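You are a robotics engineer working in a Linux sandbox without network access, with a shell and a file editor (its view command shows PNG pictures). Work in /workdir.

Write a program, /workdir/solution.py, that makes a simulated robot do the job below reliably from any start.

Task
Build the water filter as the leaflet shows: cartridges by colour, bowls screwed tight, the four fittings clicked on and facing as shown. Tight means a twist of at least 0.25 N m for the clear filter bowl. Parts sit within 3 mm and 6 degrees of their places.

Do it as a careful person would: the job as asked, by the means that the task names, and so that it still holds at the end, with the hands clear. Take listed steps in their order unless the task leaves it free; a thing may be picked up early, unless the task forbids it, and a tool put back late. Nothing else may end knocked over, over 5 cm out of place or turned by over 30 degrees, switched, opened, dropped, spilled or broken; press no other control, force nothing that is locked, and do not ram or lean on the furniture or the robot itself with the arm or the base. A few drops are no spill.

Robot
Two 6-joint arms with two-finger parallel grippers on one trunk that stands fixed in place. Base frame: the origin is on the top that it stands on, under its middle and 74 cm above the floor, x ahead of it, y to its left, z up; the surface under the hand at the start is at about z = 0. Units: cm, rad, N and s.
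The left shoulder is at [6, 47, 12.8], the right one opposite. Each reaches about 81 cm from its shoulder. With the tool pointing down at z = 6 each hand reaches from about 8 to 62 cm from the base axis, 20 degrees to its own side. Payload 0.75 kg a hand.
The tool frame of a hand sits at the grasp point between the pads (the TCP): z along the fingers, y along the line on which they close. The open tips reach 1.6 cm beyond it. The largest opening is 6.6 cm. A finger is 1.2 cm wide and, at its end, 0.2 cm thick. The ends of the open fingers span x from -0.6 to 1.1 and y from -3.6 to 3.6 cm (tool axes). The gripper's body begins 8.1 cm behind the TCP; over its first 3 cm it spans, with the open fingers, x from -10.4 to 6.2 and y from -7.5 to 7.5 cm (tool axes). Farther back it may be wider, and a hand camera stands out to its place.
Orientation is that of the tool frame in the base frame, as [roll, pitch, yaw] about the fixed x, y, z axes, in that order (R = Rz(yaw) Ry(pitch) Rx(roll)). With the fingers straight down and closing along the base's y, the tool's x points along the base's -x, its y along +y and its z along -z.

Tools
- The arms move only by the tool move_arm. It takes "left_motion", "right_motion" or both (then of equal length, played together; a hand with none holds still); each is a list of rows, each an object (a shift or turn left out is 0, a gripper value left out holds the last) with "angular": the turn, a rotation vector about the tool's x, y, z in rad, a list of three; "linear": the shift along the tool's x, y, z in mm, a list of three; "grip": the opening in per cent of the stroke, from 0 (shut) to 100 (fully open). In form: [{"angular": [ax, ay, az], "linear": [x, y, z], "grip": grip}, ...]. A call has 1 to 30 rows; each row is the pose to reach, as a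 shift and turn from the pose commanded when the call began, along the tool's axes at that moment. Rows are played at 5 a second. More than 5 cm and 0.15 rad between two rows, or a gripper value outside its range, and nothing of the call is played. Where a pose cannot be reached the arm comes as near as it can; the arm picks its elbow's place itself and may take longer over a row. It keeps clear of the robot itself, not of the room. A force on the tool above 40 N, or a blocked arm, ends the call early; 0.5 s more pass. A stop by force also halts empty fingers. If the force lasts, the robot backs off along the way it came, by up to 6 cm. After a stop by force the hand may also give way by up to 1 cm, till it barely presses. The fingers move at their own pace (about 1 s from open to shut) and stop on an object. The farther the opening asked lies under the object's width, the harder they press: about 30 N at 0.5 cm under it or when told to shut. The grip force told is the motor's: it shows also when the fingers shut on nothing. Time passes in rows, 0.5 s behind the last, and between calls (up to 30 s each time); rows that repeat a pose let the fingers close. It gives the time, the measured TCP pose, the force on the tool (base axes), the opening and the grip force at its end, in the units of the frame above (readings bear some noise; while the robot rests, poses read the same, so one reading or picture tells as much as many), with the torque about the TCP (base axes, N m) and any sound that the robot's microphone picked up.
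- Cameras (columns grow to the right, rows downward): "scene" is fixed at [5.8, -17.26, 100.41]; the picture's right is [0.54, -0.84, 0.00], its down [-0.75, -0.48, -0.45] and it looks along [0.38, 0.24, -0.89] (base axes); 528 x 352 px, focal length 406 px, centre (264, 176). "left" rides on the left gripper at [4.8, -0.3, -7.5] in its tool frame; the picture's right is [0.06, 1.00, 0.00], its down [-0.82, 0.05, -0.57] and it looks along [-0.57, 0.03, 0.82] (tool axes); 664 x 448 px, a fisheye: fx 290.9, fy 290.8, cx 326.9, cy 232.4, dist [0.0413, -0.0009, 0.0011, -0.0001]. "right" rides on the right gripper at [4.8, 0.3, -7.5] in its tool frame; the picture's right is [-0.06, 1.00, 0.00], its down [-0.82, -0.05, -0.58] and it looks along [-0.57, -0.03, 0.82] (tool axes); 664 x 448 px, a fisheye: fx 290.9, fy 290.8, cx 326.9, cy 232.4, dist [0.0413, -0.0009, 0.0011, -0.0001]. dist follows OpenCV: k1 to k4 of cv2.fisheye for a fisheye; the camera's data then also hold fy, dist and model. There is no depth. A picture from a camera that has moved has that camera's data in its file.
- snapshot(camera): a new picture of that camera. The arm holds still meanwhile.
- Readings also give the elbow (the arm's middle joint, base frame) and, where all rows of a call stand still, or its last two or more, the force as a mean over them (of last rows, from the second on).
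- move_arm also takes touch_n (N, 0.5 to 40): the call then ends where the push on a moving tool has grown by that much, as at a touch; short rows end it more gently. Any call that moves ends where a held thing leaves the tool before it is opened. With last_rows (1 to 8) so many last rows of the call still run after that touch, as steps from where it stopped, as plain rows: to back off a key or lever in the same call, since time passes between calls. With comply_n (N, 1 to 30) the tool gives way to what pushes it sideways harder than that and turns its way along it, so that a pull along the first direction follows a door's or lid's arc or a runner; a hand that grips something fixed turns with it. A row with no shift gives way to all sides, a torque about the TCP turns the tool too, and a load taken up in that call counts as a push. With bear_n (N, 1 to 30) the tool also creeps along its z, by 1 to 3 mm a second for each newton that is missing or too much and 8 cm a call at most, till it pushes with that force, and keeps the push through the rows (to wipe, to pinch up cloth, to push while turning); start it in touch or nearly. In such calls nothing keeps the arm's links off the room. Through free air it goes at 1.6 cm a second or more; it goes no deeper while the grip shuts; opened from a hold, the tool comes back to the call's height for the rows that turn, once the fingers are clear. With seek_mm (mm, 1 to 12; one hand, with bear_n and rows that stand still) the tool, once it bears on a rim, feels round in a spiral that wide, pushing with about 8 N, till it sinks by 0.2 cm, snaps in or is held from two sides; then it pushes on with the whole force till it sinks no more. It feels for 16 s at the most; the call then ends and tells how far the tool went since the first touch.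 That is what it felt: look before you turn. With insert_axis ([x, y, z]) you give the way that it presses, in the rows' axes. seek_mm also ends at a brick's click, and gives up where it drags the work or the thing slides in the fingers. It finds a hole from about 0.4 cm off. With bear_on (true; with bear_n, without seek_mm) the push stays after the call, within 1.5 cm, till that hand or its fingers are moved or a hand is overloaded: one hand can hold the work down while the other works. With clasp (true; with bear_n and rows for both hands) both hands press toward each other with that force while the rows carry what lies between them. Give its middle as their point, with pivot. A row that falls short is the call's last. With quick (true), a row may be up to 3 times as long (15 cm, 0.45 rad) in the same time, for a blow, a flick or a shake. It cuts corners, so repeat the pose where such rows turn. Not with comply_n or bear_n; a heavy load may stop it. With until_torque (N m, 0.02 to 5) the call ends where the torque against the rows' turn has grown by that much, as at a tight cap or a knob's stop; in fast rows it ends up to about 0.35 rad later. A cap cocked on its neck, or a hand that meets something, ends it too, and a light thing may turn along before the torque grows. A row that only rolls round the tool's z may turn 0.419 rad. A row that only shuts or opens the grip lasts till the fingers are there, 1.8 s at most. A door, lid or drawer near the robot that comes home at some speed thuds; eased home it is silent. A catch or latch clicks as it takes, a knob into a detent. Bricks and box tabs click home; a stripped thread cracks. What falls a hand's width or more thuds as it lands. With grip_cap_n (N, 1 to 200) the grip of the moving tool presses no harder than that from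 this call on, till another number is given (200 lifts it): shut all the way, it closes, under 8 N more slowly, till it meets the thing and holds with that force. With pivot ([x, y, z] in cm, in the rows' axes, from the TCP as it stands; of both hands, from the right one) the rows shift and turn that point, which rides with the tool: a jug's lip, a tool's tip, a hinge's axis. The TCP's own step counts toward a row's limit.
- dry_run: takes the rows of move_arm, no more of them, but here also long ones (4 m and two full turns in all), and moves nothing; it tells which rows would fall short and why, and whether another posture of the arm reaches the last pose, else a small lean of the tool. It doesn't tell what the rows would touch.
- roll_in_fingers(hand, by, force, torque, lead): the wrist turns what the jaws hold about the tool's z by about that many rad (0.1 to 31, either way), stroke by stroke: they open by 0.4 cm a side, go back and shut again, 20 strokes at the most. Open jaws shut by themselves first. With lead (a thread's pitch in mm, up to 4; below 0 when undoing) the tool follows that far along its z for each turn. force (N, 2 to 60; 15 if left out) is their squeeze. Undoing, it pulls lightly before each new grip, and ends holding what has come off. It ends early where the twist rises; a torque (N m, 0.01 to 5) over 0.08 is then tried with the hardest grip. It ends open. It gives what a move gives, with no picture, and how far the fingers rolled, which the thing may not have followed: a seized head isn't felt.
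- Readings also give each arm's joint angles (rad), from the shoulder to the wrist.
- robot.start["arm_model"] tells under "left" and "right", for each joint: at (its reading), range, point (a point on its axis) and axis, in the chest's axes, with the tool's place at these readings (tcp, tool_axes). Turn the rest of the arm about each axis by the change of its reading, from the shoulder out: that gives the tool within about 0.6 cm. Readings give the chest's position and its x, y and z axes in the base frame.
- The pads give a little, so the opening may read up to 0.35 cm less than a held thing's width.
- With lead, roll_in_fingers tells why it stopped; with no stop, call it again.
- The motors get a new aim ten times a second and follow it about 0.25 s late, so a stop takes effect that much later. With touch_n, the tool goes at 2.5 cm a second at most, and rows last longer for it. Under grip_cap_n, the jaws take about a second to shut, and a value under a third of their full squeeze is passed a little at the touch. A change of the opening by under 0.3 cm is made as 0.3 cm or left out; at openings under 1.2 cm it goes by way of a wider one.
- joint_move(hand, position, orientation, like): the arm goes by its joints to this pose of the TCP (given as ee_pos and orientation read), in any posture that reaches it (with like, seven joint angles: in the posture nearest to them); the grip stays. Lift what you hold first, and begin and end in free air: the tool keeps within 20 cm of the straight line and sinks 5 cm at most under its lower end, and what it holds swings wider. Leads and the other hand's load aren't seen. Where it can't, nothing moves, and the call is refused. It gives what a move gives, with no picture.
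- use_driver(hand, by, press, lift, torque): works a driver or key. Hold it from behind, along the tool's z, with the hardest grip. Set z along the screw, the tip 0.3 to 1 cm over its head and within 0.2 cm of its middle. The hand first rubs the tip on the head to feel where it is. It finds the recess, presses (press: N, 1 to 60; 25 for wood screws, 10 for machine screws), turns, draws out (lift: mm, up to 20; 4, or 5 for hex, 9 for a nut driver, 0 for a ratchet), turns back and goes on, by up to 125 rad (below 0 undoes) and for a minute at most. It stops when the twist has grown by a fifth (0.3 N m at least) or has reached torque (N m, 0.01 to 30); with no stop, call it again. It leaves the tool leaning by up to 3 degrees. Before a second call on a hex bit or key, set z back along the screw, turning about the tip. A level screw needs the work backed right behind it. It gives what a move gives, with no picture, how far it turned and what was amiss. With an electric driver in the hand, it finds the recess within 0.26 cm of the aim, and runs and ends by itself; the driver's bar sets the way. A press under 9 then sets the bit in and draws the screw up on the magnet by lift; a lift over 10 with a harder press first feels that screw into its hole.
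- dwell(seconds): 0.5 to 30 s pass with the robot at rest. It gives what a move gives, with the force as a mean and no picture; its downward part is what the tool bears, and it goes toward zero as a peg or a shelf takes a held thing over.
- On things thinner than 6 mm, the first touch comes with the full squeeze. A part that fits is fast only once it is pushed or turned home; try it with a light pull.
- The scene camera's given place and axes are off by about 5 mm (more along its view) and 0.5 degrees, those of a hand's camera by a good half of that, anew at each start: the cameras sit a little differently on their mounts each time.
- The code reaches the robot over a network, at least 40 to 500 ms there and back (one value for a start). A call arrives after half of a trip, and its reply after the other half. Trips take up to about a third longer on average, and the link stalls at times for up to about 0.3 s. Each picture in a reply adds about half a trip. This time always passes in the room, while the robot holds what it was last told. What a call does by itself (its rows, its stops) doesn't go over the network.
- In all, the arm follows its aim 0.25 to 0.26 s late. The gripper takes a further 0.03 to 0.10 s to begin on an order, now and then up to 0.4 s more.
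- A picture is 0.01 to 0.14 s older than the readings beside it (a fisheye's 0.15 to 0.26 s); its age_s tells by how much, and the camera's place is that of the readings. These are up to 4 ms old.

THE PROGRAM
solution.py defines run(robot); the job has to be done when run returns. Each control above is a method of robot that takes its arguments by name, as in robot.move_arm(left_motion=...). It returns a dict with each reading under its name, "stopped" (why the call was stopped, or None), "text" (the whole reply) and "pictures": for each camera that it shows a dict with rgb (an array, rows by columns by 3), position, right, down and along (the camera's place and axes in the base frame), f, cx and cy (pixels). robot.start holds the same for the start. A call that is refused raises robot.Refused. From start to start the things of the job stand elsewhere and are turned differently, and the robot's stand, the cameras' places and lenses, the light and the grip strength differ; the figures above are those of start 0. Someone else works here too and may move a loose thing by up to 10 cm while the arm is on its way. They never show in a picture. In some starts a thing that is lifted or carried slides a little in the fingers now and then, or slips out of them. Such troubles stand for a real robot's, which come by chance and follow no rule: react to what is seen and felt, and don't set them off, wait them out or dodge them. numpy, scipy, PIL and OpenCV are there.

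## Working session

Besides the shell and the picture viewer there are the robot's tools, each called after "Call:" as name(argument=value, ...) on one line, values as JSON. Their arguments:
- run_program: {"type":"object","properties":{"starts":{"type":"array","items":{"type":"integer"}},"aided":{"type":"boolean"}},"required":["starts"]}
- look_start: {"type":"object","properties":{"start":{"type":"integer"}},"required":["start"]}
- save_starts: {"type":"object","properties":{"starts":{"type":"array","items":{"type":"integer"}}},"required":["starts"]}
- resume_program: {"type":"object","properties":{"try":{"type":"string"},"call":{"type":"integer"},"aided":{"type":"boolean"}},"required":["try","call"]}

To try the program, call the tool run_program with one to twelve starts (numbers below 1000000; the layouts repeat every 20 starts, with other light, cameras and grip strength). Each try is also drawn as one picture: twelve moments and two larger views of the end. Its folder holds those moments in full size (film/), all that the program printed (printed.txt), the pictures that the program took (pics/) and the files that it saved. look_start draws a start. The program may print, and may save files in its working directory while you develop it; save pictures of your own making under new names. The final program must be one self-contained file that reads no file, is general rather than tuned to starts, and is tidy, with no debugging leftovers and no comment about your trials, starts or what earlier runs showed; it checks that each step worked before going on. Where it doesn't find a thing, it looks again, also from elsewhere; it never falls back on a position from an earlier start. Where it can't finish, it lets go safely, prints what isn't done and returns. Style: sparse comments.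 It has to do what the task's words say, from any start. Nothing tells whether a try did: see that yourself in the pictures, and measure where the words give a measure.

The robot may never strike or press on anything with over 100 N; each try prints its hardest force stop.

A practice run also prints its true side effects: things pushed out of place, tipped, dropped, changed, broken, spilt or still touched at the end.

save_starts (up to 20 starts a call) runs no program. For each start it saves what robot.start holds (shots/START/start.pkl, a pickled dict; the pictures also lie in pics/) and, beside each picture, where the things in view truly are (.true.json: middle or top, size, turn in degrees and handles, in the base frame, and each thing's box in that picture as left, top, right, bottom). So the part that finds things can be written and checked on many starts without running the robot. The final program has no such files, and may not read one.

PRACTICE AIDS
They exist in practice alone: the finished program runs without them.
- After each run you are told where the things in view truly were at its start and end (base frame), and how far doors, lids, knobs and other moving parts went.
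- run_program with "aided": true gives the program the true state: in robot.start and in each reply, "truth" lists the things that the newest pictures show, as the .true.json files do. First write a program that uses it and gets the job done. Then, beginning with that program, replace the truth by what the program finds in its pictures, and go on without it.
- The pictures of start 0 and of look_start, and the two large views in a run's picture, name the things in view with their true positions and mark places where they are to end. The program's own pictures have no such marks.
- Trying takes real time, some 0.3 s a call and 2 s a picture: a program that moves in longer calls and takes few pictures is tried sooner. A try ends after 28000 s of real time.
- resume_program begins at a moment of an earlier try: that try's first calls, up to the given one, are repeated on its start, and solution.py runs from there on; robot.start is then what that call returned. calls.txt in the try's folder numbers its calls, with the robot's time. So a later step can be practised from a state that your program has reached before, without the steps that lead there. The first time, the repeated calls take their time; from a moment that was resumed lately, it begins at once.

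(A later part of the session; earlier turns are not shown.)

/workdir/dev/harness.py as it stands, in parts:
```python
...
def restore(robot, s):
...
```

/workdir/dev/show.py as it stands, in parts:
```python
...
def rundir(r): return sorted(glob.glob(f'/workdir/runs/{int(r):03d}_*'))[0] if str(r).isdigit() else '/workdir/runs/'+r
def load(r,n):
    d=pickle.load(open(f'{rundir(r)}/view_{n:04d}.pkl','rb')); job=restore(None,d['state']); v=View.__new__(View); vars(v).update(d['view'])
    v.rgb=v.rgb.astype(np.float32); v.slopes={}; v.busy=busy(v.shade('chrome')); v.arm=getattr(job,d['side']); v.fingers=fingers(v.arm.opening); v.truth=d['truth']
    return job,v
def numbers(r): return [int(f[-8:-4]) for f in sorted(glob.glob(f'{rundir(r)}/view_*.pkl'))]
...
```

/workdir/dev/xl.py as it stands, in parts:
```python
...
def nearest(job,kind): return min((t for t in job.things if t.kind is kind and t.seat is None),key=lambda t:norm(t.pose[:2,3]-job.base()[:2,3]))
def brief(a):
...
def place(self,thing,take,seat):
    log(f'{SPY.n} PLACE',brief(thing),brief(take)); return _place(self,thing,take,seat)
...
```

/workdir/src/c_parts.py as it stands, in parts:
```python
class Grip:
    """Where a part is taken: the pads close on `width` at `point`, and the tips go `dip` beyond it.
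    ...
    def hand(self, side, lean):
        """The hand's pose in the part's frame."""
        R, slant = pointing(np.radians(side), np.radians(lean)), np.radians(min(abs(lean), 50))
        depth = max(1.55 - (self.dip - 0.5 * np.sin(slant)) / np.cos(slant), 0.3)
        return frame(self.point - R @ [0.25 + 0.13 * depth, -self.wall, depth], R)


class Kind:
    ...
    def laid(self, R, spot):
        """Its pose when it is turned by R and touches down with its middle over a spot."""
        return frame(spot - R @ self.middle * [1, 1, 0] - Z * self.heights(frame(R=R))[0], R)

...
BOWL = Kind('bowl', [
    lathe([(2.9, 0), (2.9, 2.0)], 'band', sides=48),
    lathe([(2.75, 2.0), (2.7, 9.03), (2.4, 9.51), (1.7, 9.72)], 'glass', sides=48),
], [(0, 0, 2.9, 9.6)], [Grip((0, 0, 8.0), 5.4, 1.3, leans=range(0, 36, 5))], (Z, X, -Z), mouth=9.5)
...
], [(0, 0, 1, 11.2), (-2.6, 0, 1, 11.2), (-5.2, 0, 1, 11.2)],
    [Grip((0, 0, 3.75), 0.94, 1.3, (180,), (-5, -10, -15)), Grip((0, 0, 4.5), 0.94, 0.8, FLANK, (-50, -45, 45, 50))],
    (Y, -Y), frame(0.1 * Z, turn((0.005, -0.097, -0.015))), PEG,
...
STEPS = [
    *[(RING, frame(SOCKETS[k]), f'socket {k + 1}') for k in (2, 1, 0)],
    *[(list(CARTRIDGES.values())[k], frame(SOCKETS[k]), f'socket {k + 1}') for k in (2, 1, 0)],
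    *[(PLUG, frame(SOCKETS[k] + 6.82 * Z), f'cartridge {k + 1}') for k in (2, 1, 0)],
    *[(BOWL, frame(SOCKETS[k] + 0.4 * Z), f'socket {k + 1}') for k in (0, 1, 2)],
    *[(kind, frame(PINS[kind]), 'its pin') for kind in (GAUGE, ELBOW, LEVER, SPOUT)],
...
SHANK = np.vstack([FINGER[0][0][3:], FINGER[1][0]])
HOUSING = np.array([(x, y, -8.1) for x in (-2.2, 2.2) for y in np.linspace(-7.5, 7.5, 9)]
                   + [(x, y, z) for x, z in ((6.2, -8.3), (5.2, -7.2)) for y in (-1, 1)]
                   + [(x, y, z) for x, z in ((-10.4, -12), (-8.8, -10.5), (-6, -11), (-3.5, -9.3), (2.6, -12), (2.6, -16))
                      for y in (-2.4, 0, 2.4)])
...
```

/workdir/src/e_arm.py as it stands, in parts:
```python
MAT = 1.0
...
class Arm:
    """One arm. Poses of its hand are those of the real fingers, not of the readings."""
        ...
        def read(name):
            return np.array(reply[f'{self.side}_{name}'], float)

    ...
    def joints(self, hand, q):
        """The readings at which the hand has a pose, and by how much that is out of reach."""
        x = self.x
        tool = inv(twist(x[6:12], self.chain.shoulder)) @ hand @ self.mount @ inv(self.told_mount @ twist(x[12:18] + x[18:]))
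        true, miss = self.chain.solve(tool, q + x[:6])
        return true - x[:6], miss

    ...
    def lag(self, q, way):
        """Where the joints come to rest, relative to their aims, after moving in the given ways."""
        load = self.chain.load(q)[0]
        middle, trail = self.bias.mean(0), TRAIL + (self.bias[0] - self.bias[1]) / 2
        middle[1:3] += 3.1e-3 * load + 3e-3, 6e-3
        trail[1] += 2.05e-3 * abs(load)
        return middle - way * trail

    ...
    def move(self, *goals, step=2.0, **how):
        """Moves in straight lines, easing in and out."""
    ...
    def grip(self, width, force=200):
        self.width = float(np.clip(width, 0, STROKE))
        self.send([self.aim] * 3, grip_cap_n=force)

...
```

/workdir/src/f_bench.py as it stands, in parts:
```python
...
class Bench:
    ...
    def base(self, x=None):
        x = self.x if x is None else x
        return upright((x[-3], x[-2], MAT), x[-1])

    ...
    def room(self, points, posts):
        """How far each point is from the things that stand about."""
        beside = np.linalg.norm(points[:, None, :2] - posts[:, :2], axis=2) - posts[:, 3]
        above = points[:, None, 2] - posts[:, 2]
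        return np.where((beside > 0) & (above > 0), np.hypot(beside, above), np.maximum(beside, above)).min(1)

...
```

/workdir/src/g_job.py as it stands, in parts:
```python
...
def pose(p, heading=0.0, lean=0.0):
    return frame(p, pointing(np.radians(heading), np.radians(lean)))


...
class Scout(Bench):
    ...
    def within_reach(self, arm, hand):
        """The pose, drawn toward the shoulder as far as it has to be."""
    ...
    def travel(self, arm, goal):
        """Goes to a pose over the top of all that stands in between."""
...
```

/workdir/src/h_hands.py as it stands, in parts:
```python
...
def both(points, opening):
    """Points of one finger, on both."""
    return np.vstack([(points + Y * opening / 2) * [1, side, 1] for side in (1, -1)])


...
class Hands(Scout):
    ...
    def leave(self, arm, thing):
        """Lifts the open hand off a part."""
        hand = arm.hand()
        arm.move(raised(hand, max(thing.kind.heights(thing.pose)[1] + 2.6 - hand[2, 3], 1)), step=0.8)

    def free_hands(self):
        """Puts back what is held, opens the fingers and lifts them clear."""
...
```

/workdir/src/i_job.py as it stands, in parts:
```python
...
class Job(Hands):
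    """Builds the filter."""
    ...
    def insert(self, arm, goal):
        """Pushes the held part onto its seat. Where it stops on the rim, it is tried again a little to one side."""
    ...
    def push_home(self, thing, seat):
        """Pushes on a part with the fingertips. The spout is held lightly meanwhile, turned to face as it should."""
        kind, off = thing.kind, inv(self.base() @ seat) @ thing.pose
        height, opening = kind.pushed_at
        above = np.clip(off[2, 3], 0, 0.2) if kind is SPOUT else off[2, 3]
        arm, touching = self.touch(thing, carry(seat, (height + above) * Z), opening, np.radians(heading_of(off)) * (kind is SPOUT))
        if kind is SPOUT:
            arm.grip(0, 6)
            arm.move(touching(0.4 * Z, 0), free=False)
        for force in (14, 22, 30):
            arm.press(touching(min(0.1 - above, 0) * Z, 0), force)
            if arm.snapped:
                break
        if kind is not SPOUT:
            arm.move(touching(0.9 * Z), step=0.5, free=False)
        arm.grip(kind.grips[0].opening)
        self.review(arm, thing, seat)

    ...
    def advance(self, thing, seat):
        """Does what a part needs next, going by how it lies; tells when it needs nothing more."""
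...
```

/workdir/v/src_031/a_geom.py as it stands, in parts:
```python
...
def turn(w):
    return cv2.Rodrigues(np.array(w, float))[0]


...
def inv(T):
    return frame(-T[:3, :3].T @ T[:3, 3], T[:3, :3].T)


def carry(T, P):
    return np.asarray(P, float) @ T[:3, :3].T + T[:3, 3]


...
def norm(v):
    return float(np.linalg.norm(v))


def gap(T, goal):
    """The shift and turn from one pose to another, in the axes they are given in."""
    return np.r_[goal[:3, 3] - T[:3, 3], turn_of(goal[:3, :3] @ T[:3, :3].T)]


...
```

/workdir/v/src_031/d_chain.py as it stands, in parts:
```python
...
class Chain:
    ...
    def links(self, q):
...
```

```bash
cd /workdir; python3 - <<'E'
p='src/i_job.py'; s=open(p).read()
s=s.replace("""            arm.grip(0, 6)
""","""            arm.grip(1.4)
            arm.grip(0, 3)
""")
open(p,'w').write(s)
p='src/c_parts.py'; s=open(p).read()
s=s.replace("Grip((0, 0, 3.75), 0.94, 1.3, (180,)","Grip((-0.25, 0, 3.75), 0.94, 1.3, (180,)")
open(p,'w').write(s)
E
cat > dev/kin.py <<'E'
"""kin.py STEP [N] [-v]: kinematic dry runs of the recovery from fallen poses, on checkpoints of run 031"""
import sys; sys.path.insert(0,'/workdir/dev')
from show import *
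from multiprocessing import Pool
from collections import Counter
exec(open('/workdir/dev/xl.py').read().split('def traced')[0])
S=dict(job=None,worst=(9,''),phase='',thing=None,log=[])
def check(arm):
    job=S['job']; hand=arm.hand(); posts=job.posts(S['thing'])
    for name,P in (('shank',both(SHANK,arm.opening)),('housing',HOUSING)):
        P=carry(hand,P); r=min(job.room(P,posts).min(),P[:,2].min()-MAT)
        if r<S['worst'][0]: S['worst']=(r,f'{name} in {S["phase"]}')
    if arm.held and S['phase']=='travel':
        P=carry(hand@arm.hold,arm.held.kind.points[::2]); r=job.room(P,posts).min()+0.5
        if r<S['worst'][0]: S['worst']=(r,f'load in {S["phase"]}')
def send(self,aims,**how):
    for aim in aims:
        q=aim+self.lag(aim,0); jump=np.abs(q-self.q).max(); self.q=q; check(self)
        if jump>0.6: S['log'].append(f'joint jump {jump:.1f} in {S["phase"]}'); S['flip']=1
    self.aim=aims[-1]; self.opening=max(self.width,S.get('w',0) if self.width==0 else 0); return True
def jump(self,aim): self.q=aim+self.lag(aim,0); self.aim,self.aim_known=aim,True
Arm.send=send; Arm.jump=jump; Arm.learn=lambda *a:None
Arm.press=lambda self,goal,force: self.move(goal)
def settle(self,goal,*a,**k):
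    self.q=self.joints(goal,self.q)[0]; return norm(gap(self.hand(),goal)[:3])<0.2
Arm.settle=settle
Job.look=lambda self,arm,hand=None: hand is not None and self.travel(arm,self.within_reach(arm,hand))
Job.see=lambda *a,**k: True; Job.see_held=lambda *a,**k: True
def phased(name):
    f=getattr(Job,name)
    def g(self,*a,**k):
        old,S['phase']=S['phase'],name
        if name=='pick': S['w']=a[1].grip.width-0.1; S['log'].append('pick '+brief(a[0])+brief(a[1])); S['picks']+=1
        try: return f(self,*a,**k)
        except Trouble as e:
            if not hasattr(e,'at'): e.at=name
            raise
        finally: S['phase']=old
    setattr(Job,name,g)
for n in 'travel pick set_down align insert leave'.split(): phased(n)
class Done(Exception): pass
def review(self,arm,thing,seat): self.leave(arm,thing); raise Done
Job.review=review
def trial(a):
    step,k=a; rng=np.random.default_rng(1000*step+k); r=f'031_start{[8,9,10,12,13,14,15,16,17,18,19][k%11]}'
    job=restore(None,pickle.load(open(sorted(glob.glob(rundir(r)+'/ck_0*.pkl'))[step],'rb'))); kind,seat,_=STEPS[step]; thing=nearest(job,kind)
    for t in job.things: t.tries=[]
    S.update(job=job,worst=(9,''),thing=thing,log=[],picks=0,flip=0)
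    falls=[R for R in kind.falls() if R[2,2]<0.9 and not (kind is BOWL and R[2,2]<-0.9)] or [np.eye(3)]
    posts=np.vstack([job.posts(thing),job.stands])
    for _ in range(500):
        share=rng.random()*(rng.random()<0.4); p=thing.pose[:3,3]*(1-share)+share*(job.base()@seat)[:3,3]+rng.normal(size=3)*3.5; p[2]=MAT
        T=kind.laid(turn(Z*rng.random()*6.3)@falls[rng.integers(len(falls))],p); P=carry(T,kind.points); L=carry(inv(job.base()),P)
        if job.room(P,posts).min()>0 and L[:,0].min()>-17.5 and L[:,0].max()<8.5 and abs(L[:,1]).max()<38: break
    thing.place(T); first=brief(inv(job.base())@T); t0=time.time(); result='too many'; errors=[]
    for _ in range(7):
        try: job.advance(thing,seat)
        except Done: result='ok'; break
        except Trouble as e:
            e=f"{getattr(e,'at','')}: {str(e).split('[')[0]}"; S['log'].append('!! '+e); errors.append(e)
            try: job.free_hands()
            except Trouble as e2: result='stuck: '+e; break
            if errors[-2:]==[e,e] : result=e; break
    if result=='ok' and errors: result='ok after '+errors[0]
    if S['worst'][0]<0: result+=' HIT '+S['worst'][1]
    if S['flip']: result+=' FLIP'
    return k,result,S['picks'],first,round(S['worst'][0],1),time.time()-t0,S['log']
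if __name__=='__main__':
    for step in map(int,sys.argv[1].split(',')):
        ks=range(int(sys.argv[2])) if ':' not in sys.argv[2] else map(int,sys.argv[2].strip(':').split(':'))
        R=Pool(2).map(trial,[(step,k) for k in ks],1)
        print(STEPS[step][0].name,'picks',dict(Counter(r[2] for r in R if r[1].startswith('ok'))),f'{np.mean([r[5] for r in R]):.0f}s')
        for res,c in Counter(r[1] for r in R).most_common(): print('  ',c,res,'' if res=='ok' else [r[0] for r in R if r[1]==res])
        if '-v' in sys.argv:
            for r in R: print(r[:5],*r[6],sep='\n     ')
E
time python3 dev/kin.py 0,3,6,9,12,13,14,15 22
```

```text
seal ring picks {1: 22} 0s
   16 ok 
   6 ok HIT shank in travel [6, 14, 16, 17, 20, 21]
green cartridge picks {2: 14, 1: 3} 4s
   10 ok HIT load in travel [0, 2, 3, 5, 8, 10, 11, 14, 16, 20]
   4 : no hand can take the green cartridge to its place [13, 17, 19, 21]
   3 ok HIT shank in pick [6, 12, 15]
   2 ok HIT housing in pick [1, 4]
   1 travel: the right arm cannot reach  HIT shank in set_down [7]
   1 ok FLIP [9]
   1 ok 
end plug picks {2: 8, 3: 10, 1: 4} 26s
   17 ok 
   5 ok HIT load in travel [3, 10, 11, 14, 21]
bowl picks {2: 7} 8s
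   10 : no hand can take the bowl to its place [2, 5, 6, 8, 9, 10, 13, 16, 20, 21]
   7 ok 
   5 travel: the right arm cannot reach  [1, 12, 14, 15, 17]
gauge picks {1: 2, 2: 12} 6s
   12 ok 
   7 : no hand can take the gauge to its place [2, 5, 6, 11, 15, 16, 17]
   2 ok HIT shank in pick [3, 10]
   1 travel: the right arm cannot reach  [20]
Still running in the background as job /tmp/bash_jobs.1000/d4de4895015a (pid 10196).
```

```bash
cat /tmp/bash_jobs.1000/d4de4895015a/stdout | tail -22; cat /tmp/bash_jobs.1000/d4de4895015a/rc; pgrep -fa kin.py
```

```text
   10 : no hand can take the bowl to its place [2, 5, 6, 8, 9, 10, 13, 16, 20, 21]
   7 ok 
   5 travel: the right arm cannot reach  [1, 12, 14, 15, 17]
gauge picks {1: 2, 2: 12} 6s
   12 ok 
   7 : no hand can take the gauge to its place [2, 5, 6, 11, 15, 16, 17]
   2 ok HIT shank in pick [3, 10]
   1 travel: the right arm cannot reach  [20]
inlet elbow picks {1: 2, 2: 14} 7s
   15 ok 
   6 : no hand can take the inlet elbow to its place [3, 4, 5, 12, 14, 18]
   1 ok HIT housing in pick [11]
lever picks {2: 6, 3: 1} 4s
   15 : no hand can take the lever to its place [0, 1, 3, 4, 5, 6, 10, 11, 13, 16, 17, 18, 19, 20, 21]
   6 ok 
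   1 ok after travel: the right arm cannot reach  [15]
spout picks {1: 11, 2: 1} 1s
   9 ok 
   5 : no hand can take the spout to its place [2, 4, 5, 13, 21]
   3 ok HIT housing in insert [0, 14, 17]
   3 too many HIT housing in insert [7, 9, 15]
   2 too many [11, 12]
0
```

```bash
cd /workdir
cp -r src v/src_034; cat > /tmp/m.py <<'E'
import sys; sys.path.insert(0,'/workdir/dev')
from show import *
for r in ('031_start8','031_start13'):
  job,v=load(r,numbers(r)[20])
  for a in job.arms:
    c=a.chain; T,p,ax=c.links(np.zeros(6)); print(a.side,'at',c.at,'\nrange',c.range.tolist()); print(p.round(2).tolist(),'\n',ax.round(2).tolist(),'\n',T.round(2).tolist())
    print(a.x[:6],a.x[6:12], a.mount.round(3).tolist())
E
python3 /tmp/m.py | head -24; cat dev/plans.py
```

```text
left at [0.9  0.26 1.21 0.   1.68 0.9 ] 
range [[-3.05433, 3.05433], [-1.81514, 1.22173], [0.03491, 3.10669], [-3.05433, 3.05433], [-1.8326, 2.19911], [-3.05433, 3.05433]]
[[6.02, 46.98, 8.01], [6.02, 46.98, 12.81], [11.97, 46.98, 42.81], [11.97, 46.98, 62.82], [11.97, 46.98, 72.82], [11.97, 46.98, 83.3]] 
 [[0.0, 0.0, -1.0], [0.0, 1.0, 0.0], [0.0, 1.0, -0.0], [0.0, 0.0, -1.0], [0.0, 1.0, 0.0], [-0.0, 0.0, -1.0]] 
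 [[1.0, 0.0, -0.0, 11.96], [-0.0, 1.0, -0.0, 46.98], [0.0, 0.0, 1.0, 92.79], [0.0, 0.0, 0.0, 1.0]]
[-0.    0.    0.    0.04 -0.01 -0.08] [ 0.2  -0.13  0.05 -0.   -0.    0.  ] [[0.062, -0.817, -0.573, 4.832], [0.998, 0.051, 0.035, -0.456], [0.001, -0.574, 0.819, -7.416], [0.0, 0.0, 0.0, 1.0]]
right at [0.92 0.37 1.06 0.   1.73 0.92] 
range [[-3.05433, 3.05433], [-1.81514, 1.22173], [0.03491, 3.10669], [-3.05433, 3.05433], [-1.8326, 2.19911], [-3.05433, 3.05433]]
[[6.0, -47.02, 8.01], [6.0, -47.02, 12.81], [11.96, -47.02, 42.81], [11.95, -47.02, 62.81], [11.95, -47.02, 72.81], [11.95, -47.02, 83.29]] 
 [[0.0, 0.0, 1.0], [0.0, 1.0, 0.0], [0.0, 1.0, 0.0], [0.0, 0.0, 1.0], [0.0, 1.0, -0.0], [0.0, 0.0, 1.0]] 
 [[1.0, -0.0, -0.0, 11.95], [0.0, 1.0, 0.0, -47.02], [0.0, -0.0, 1.0, 92.79], [0.0, 0.0, 0.0, 1.0]]
[ 0.01  0.    0.   -0.07  0.    0.05] [-0.2   0.13 -0.07 -0.   -0.    0.  ] [[-0.065, -0.817, -0.573, 4.674], [0.998, -0.054, -0.035, 0.224], [-0.002, -0.574, 0.819, -7.599], [0.0, 0.0, 0.0, 1.0]]
left at [ 0.86 -0.    1.31 -0.    1.84  0.85] 
range [[-3.05433, 3.05433], [-1.81514, 1.22173], [0.03491, 3.10669], [-3.05433, 3.05433], [-1.8326, 2.19911], [-3.05433, 3.05433]]
[[6.0, 47.01, 7.99], [6.0, 47.01, 12.79], [11.95, 47.01, 42.79], [11.95, 47.01, 62.79], [11.95, 47.01, 72.79], [11.95, 47.01, 83.26]] 
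 [[0.0, 0.0, -1.0], [-0.0, 1.0, 0.0], [-0.0, 1.0, -0.0], [-0.0, -0.0, -1.0], [0.0, 1.0, 0.0], [0.0, -0.0, -1.0]] 
 [[1.0, 0.0, -0.0, 11.94], [-0.0, 1.0, 0.0, 47.01], [0.0, -0.0, 1.0, 92.76], [0.0, 0.0, 0.0, 1.0]]
[-0.01  0.   -0.01  0.06 -0.02 -0.02] [-0.02  0.05  0.1  -0.   -0.    0.  ] [[0.063, -0.817, -0.573, 5.007], [0.998, 0.05, 0.038, -0.222], [-0.002, -0.574, 0.819, -7.76], [0.0, 0.0, 0.0, 1.0]]
right at [1.09 0.54 0.77 0.   1.84 1.09] 
range [[-3.05433, 3.05433], [-1.81514, 1.22173], [0.03491, 3.10669], [-3.05433, 3.05433], [-1.8326, 2.19911], [-3.05433, 3.05433]]
[[6.0, -46.99, 7.99], [6.0, -46.99, 12.79], [11.95, -46.99, 42.8], [11.96, -46.99, 62.8], [11.95, -46.99, 72.8], [11.95, -47.0, 83.28]] 
 [[0.0, 0.0, 1.0], [0.0, 1.0, 0.0], [0.0, 1.0, -0.0], [0.0, -0.0, 1.0], [0.0, 1.0, 0.0], [-0.0, -0.0, 1.0]] 
 [[1.0, -0.0, -0.0, 11.94], [0.0, 1.0, -0.0, -46.99], [0.0, 0.0, 1.0, 92.78], [0.0, 0.0, 0.0, 1.0]]
[ 0.    0.01  0.   -0.05  0.02  0.01] [-0.02  0.01  0.17 -0.   -0.    0.  ] [[-0.057, -0.817, -0.574, 4.77], [0.998, -0.046, -0.033, 0.096], [0.0, -0.575, 0.818, -8.086], [0.0, 0.0, 0.0, 1.0]]
"""offline: the plans for the true layouts"""
import sys; sys.path.insert(0,'/workdir/dev')
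from show import *
exec(open('/workdir/dev/xl.py').read().split('def traced')[0])
class R:
    def __init__(s,n): s.start=pickle.load(open(f'/workdir/shots/{n}/start.pkl','rb'))
def layout(n):
    job=Job(R(n)); T=json.load(open(glob.glob(f'/workdir/shots/{n}/pics/*scene*.true.json')[0])); T=T['things'] if isinstance(T,dict) else T
    b=next(t for t in T if 'base' in t['name']); job.x[-3:]=*b['centre'][:2],np.radians((b['yaw']+45)%90-45)
    L=[(RING,-13,y) for y in (18.5,26,33.5)]+[(PLUG,-4.5,y) for y in (18.5,26,33.5)]+[(CARTRIDGES[c],3.5,y) for c,y in (('green',18.5),('yellow',26),('dark',33.5))]
    L+=[(BOWL,3,-20),(BOWL,3,-30),(BOWL,-6,-33.5),(ELBOW,-13,8),(GAUGE,-13,-1),(LEVER,-11.75,-9.5),(SPOUT,-9,-21.5)]
    for k,x,y in L:
        P=job.base()@frame((x,y,0)); job.things.append(Thing(k,P@k.rest,STANDING)); job.stands=np.vstack([job.stands,posts_of(k.stand,P)])
    return job
def walk(job,thing,seat,out):
    for _ in range(4):
        take=job.direct(thing,thing.pose,seat)
        det=(not take or thing.kind is BOWL and take.cost>7 and not thing.moved) and job.detour(thing,seat)
        if det: out.append('VIA'+brief(det)); thing.pose=job.base()@det.goal; thing.moved=True
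        else: out.append(brief(take).split(' goal')[0]); return take
if __name__=='__main__':
  for n in map(int,sys.argv[1:]):
    job=layout(n); print('start',n,job.x[-3:])
    for kind,seat,place in STEPS:
        t0=time.time(); thing=nearest(job,kind); out=[]; walk(job,thing,seat,out); thing.pose=job.base()@seat
        if kind is BOWL: out.append(brief(job.sweep(thing,seat)))
        job.fix(thing,seat); print('  ',kind.name[-9:],place[-1],*out,f'{time.time()-t0:.1f}s')
```

View /workdir/runs/034_start1/film.png

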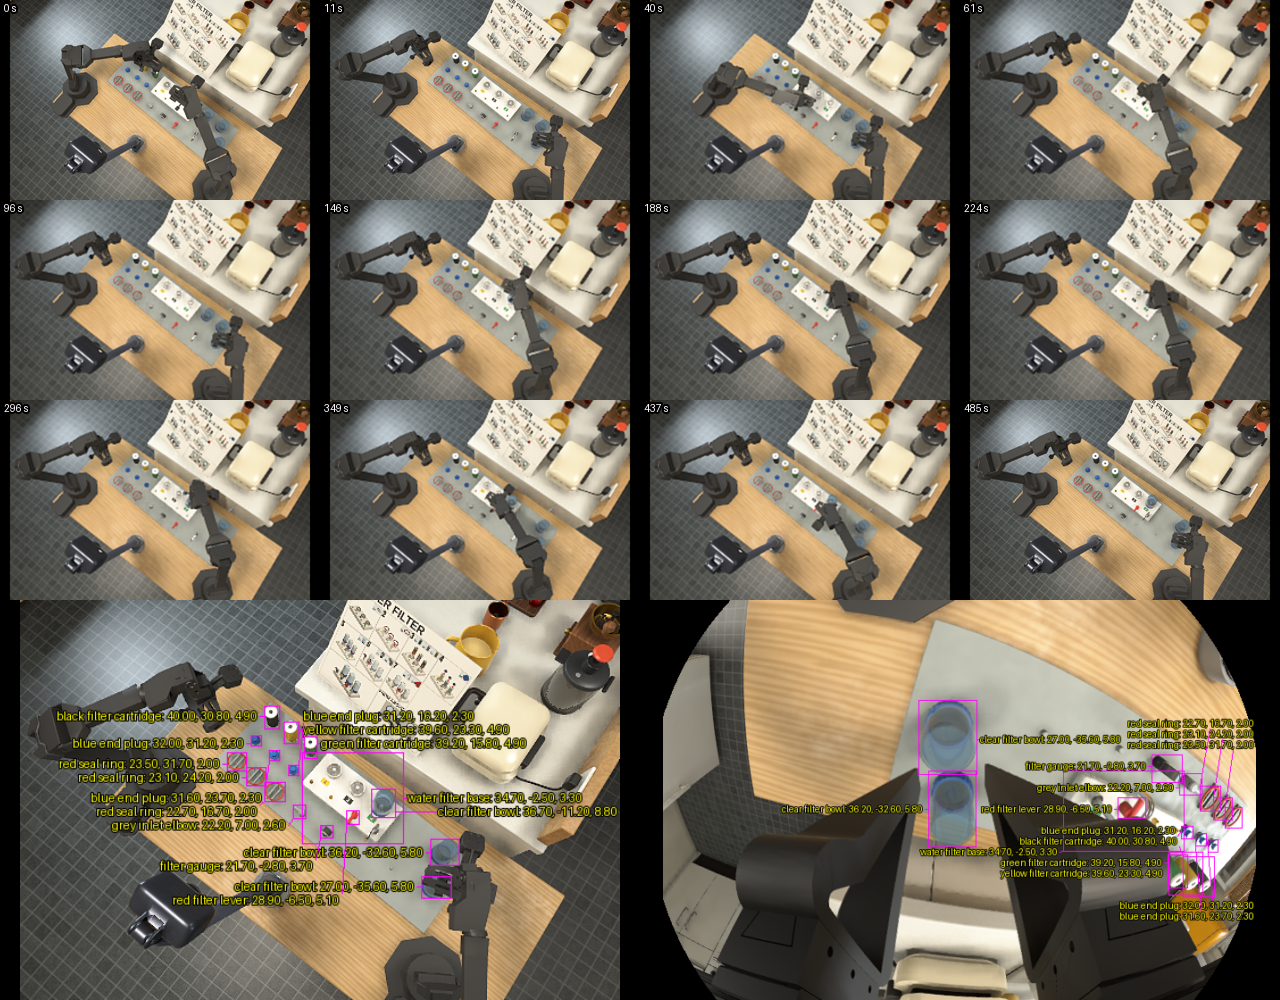

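```bash
cd /workdir; python3 dev/plans.py 0 1 2 3 4 5 6 7 8 9 10 11 12 13 14 15 16 17 18 19 > /tmp/plans_old.txt; sed -n '1,17p' /tmp/plans_old.txt | cut -c1-210; grep -E "^start|bowl" /tmp/plans_old.txt | sed -E 's/ goal [^>]*>/>/; s/ g[0-9]+ lean/ l/g; s/ side -?[0-9]+ hand//g' | awk '/^start/{printf "\n%s %s %s:",$2,$3,$4; next} {sub(/ \(.*/,""); printf " |%s",$0}' | sed -E 's/ +/ /g; s/bowl//g' | cut -c1-220
```

```text
start 0 [40.4  -2.5   0.02]
   seal ring 3 <5.8 left g0 lean 45 side 10 hand h-49 l45 0.3s
   seal ring 2 <2.8 left g0 lean 25 side -0 hand h-29 l25 0.3s
   seal ring 1 <0.3 left g0 lean 5 side -0 hand h1 l5 0.3s
   cartridge 3 <6.3 left g4 lean 50 side -0 hand h-59 l50 0.2s
   cartridge 2 <3.7 left g8 lean 35 side -0 hand h-39 l35 0.3s
   cartridge 1 <1.6 left g3 lean 15 side -0 hand h-19 l15 0.3s
   end plug 3 <6.3 left g1 lean 50 side -0 hand h-59 l50 0.3s
   end plug 2 <3.8 left g1 lean 35 side -0 hand h-39 l35 0.3s
   end plug 1 <1.9 left g1 lean 20 side -0 hand h-19 l20 0.3s
   bowl 1 VIA<2.0 right g7 lean 20 side -0 hand h21 l20 goal [-10.5   4.    0. ]t0h20> <3.0 left g7 lean 30 side -20 hand h-19 l30 (left 10 25 -105) 31.8s
   bowl 2 <4.3 right g7 lean 30 side -0 hand h51 l30 (right 20 105 0) 0.5s
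   bowl 3 <2.0 right g7 lean 20 side -0 hand h21 l20 (right 0 65 -65) 0.7s
   gauge n <2.4 left g9 lean 20 side -0 hand h1 l20 0.3s
   let elbow n <0.4 left g11 lean 5 side -0 hand h1 l5 0.4s
   lever n <0.1 right g5 lean 5 side -0 hand h1 l5 0.1s
   spout n <9.6 right g12 lean 5 side 180 hand h-179 l5 0.0s

0 [40.4 -2.5: |  1 VIA<2.0 right l 20 h21 l20> <3.0 left l 30 h-19 l30 |  2 <4.3 right l 30 h51 l30 |  3 <2.0 right l 20 h21 l20
1 [34.7 -2.5: |  1 <6.8 right l 35 h57 l35 |  2 <3.0 right l 25 h37 l25 |  3 <1.4 right l 5 h7 l5
2 [39.8 -0.6: |  1 VIA<2.3 right l 20 h42 l20> <2.5 left l 25 h-18 l25 |  2 <4.7 right l 35 h52 l35 |  3 <2.4 right l 25 h12 l25
3 [34.3 -3.6: |  1 <5.4 right l 35 h60 l35 |  2 <2.7 right l 25 h40 l25 |  3 <0.8 right l 5 h10 l5
4 [39.9 0.3: |  1 VIA<0.6 right l 10 h-2 l10> <3.4 left l 30 h-2 l30 |  2 <4.9 right l 35 h48 l35 |  3 <2.6 right l 20 h38 l20
5 [35.9 -3.4: |  1 <6.4 right l 35 h51 l35 |  2 <2.9 right l 25 h41 l25 |  3 <1.1 right l 10 h11 l10
6 [39.8 -0.4: |  1 VIA<0.6 right l 10 h-1 l10> <3.5 left l 30 h-11 l30 |  2 <4.6 right l 35 h49 l35 |  3 <2.3 right l 20 h29 l20
7 [34.7 -3.4: |  1 <5.7 right l 35 h52 l35 |  2 <2.8 right l 25 h42 l25 |  3 <0.9 right l 5 h12 l5
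8 [35. -4.5: |  1 <4.9 right l 35 h52 l35 |  2 <2.8 right l 20 h42 l20 |  3 <0.6 right l 5 h12 l5
9 [31.4 0.5: |  1 VIA<2.1 right l 20 h31 l20> <0.7 left l 5 h1 l5 |  2 <3.3 right l 30 h41 l30 |  3 <1.8 right l 5 h11 l5
10 [39.5 1.4: |  1 VIA<0.6 right l 10 h-1 l10> <2.9 left l 25 h-11 l25 |  2 <5.4 right l 35 h49 l35 |  3 <2.6 right l 25 h29 l25
11 [39.4 -2.5: |  1 VIA<1.9 right l 20 h22 l20> <2.8 left l 25 h-28 l25 |  2 <3.9 right l 30 h52 l30 |  3 <1.9 right l 20 h12 l20
12 [35.9 -3.9: |  1 <5.9 right l 35 h52 l35 |  2 <2.9 right l 25 h42 l25 |  3 <1.0 right l 10 h12 l10
13 [31.6 1.: |  1 VIA<2.2 right l 20 h40 l20> <0.6 left l 5 h0 l5 |  2 <3.4 right l 30 h50 l30 |  3 <2.0 right l 10 h20 l10
14 [39.2 -2.4: |  1 VIA<2.1 right l 20 h27 l20> <3.0 left l 30 h-23 l30 |  2 <3.8 right l 30 h47 l30 |  3 <1.9 right l 15 h17 l15
15 [35.2 -3.8: |  1 <5.6 right l 35 h53 l35 |  2 <2.9 right l 25 h43 l25 |  3 <1.0 right l 10 h13 l10
16 [33.8 -3.: |  1 <5.6 right l 35 h60 l35 |  2 <2.7 right l 25 h40 l25 |  3 <0.9 right l 5 h10 l5
17 [34.5 -5.: |  1 <4.5 right l 35 h52 l35 |  2 <2.5 right l 20 h42 l20 |  3 <0.5 right l 5 h12 l5
18 [34.7 -2.8: |  1 <6.3 right l 35 h52 l35 |  2 <2.9 right l 25 h42 l25 |  3 <1.1 right l 5 h12 l5
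19 [41.3 -2.3: |  1 VIA<2.2 right l 20 h29 l20> <3.1 left l 30 h-31 l30 |  2 <4.3 right l 35 h49 l35 |  3 <2.2 right l 20 h29 l20
```

```bash
cd /workdir && ls src dev && wc -l src/*
```

```text
dev:
build.py
campose.py
ck.py
data.py
final.py
full.py
harness.py
kin.py
kin0.py
lg.sh
lib0.py
mont.py
plans.py
plot.py
regress.py
shape.py
show.py
vis.py
which.py
x1.py
x2.py
x_drop.py
x_hyst.py
x_prep.py
x_some.py
xl.py

src:
a_geom.py
b_vision.py
c_parts.py
d_chain.py
e_arm.py
f_bench.py
g_job.py
h_hands.py
i_job.py
   69 src/a_geom.py
  341 src/b_vision.py
  152 src/c_parts.py
   48 src/d_chain.py
  219 src/e_arm.py
  190 src/f_bench.py
  136 src/g_job.py
  167 src/h_hands.py
  245 src/i_job.py
 1567 total
```

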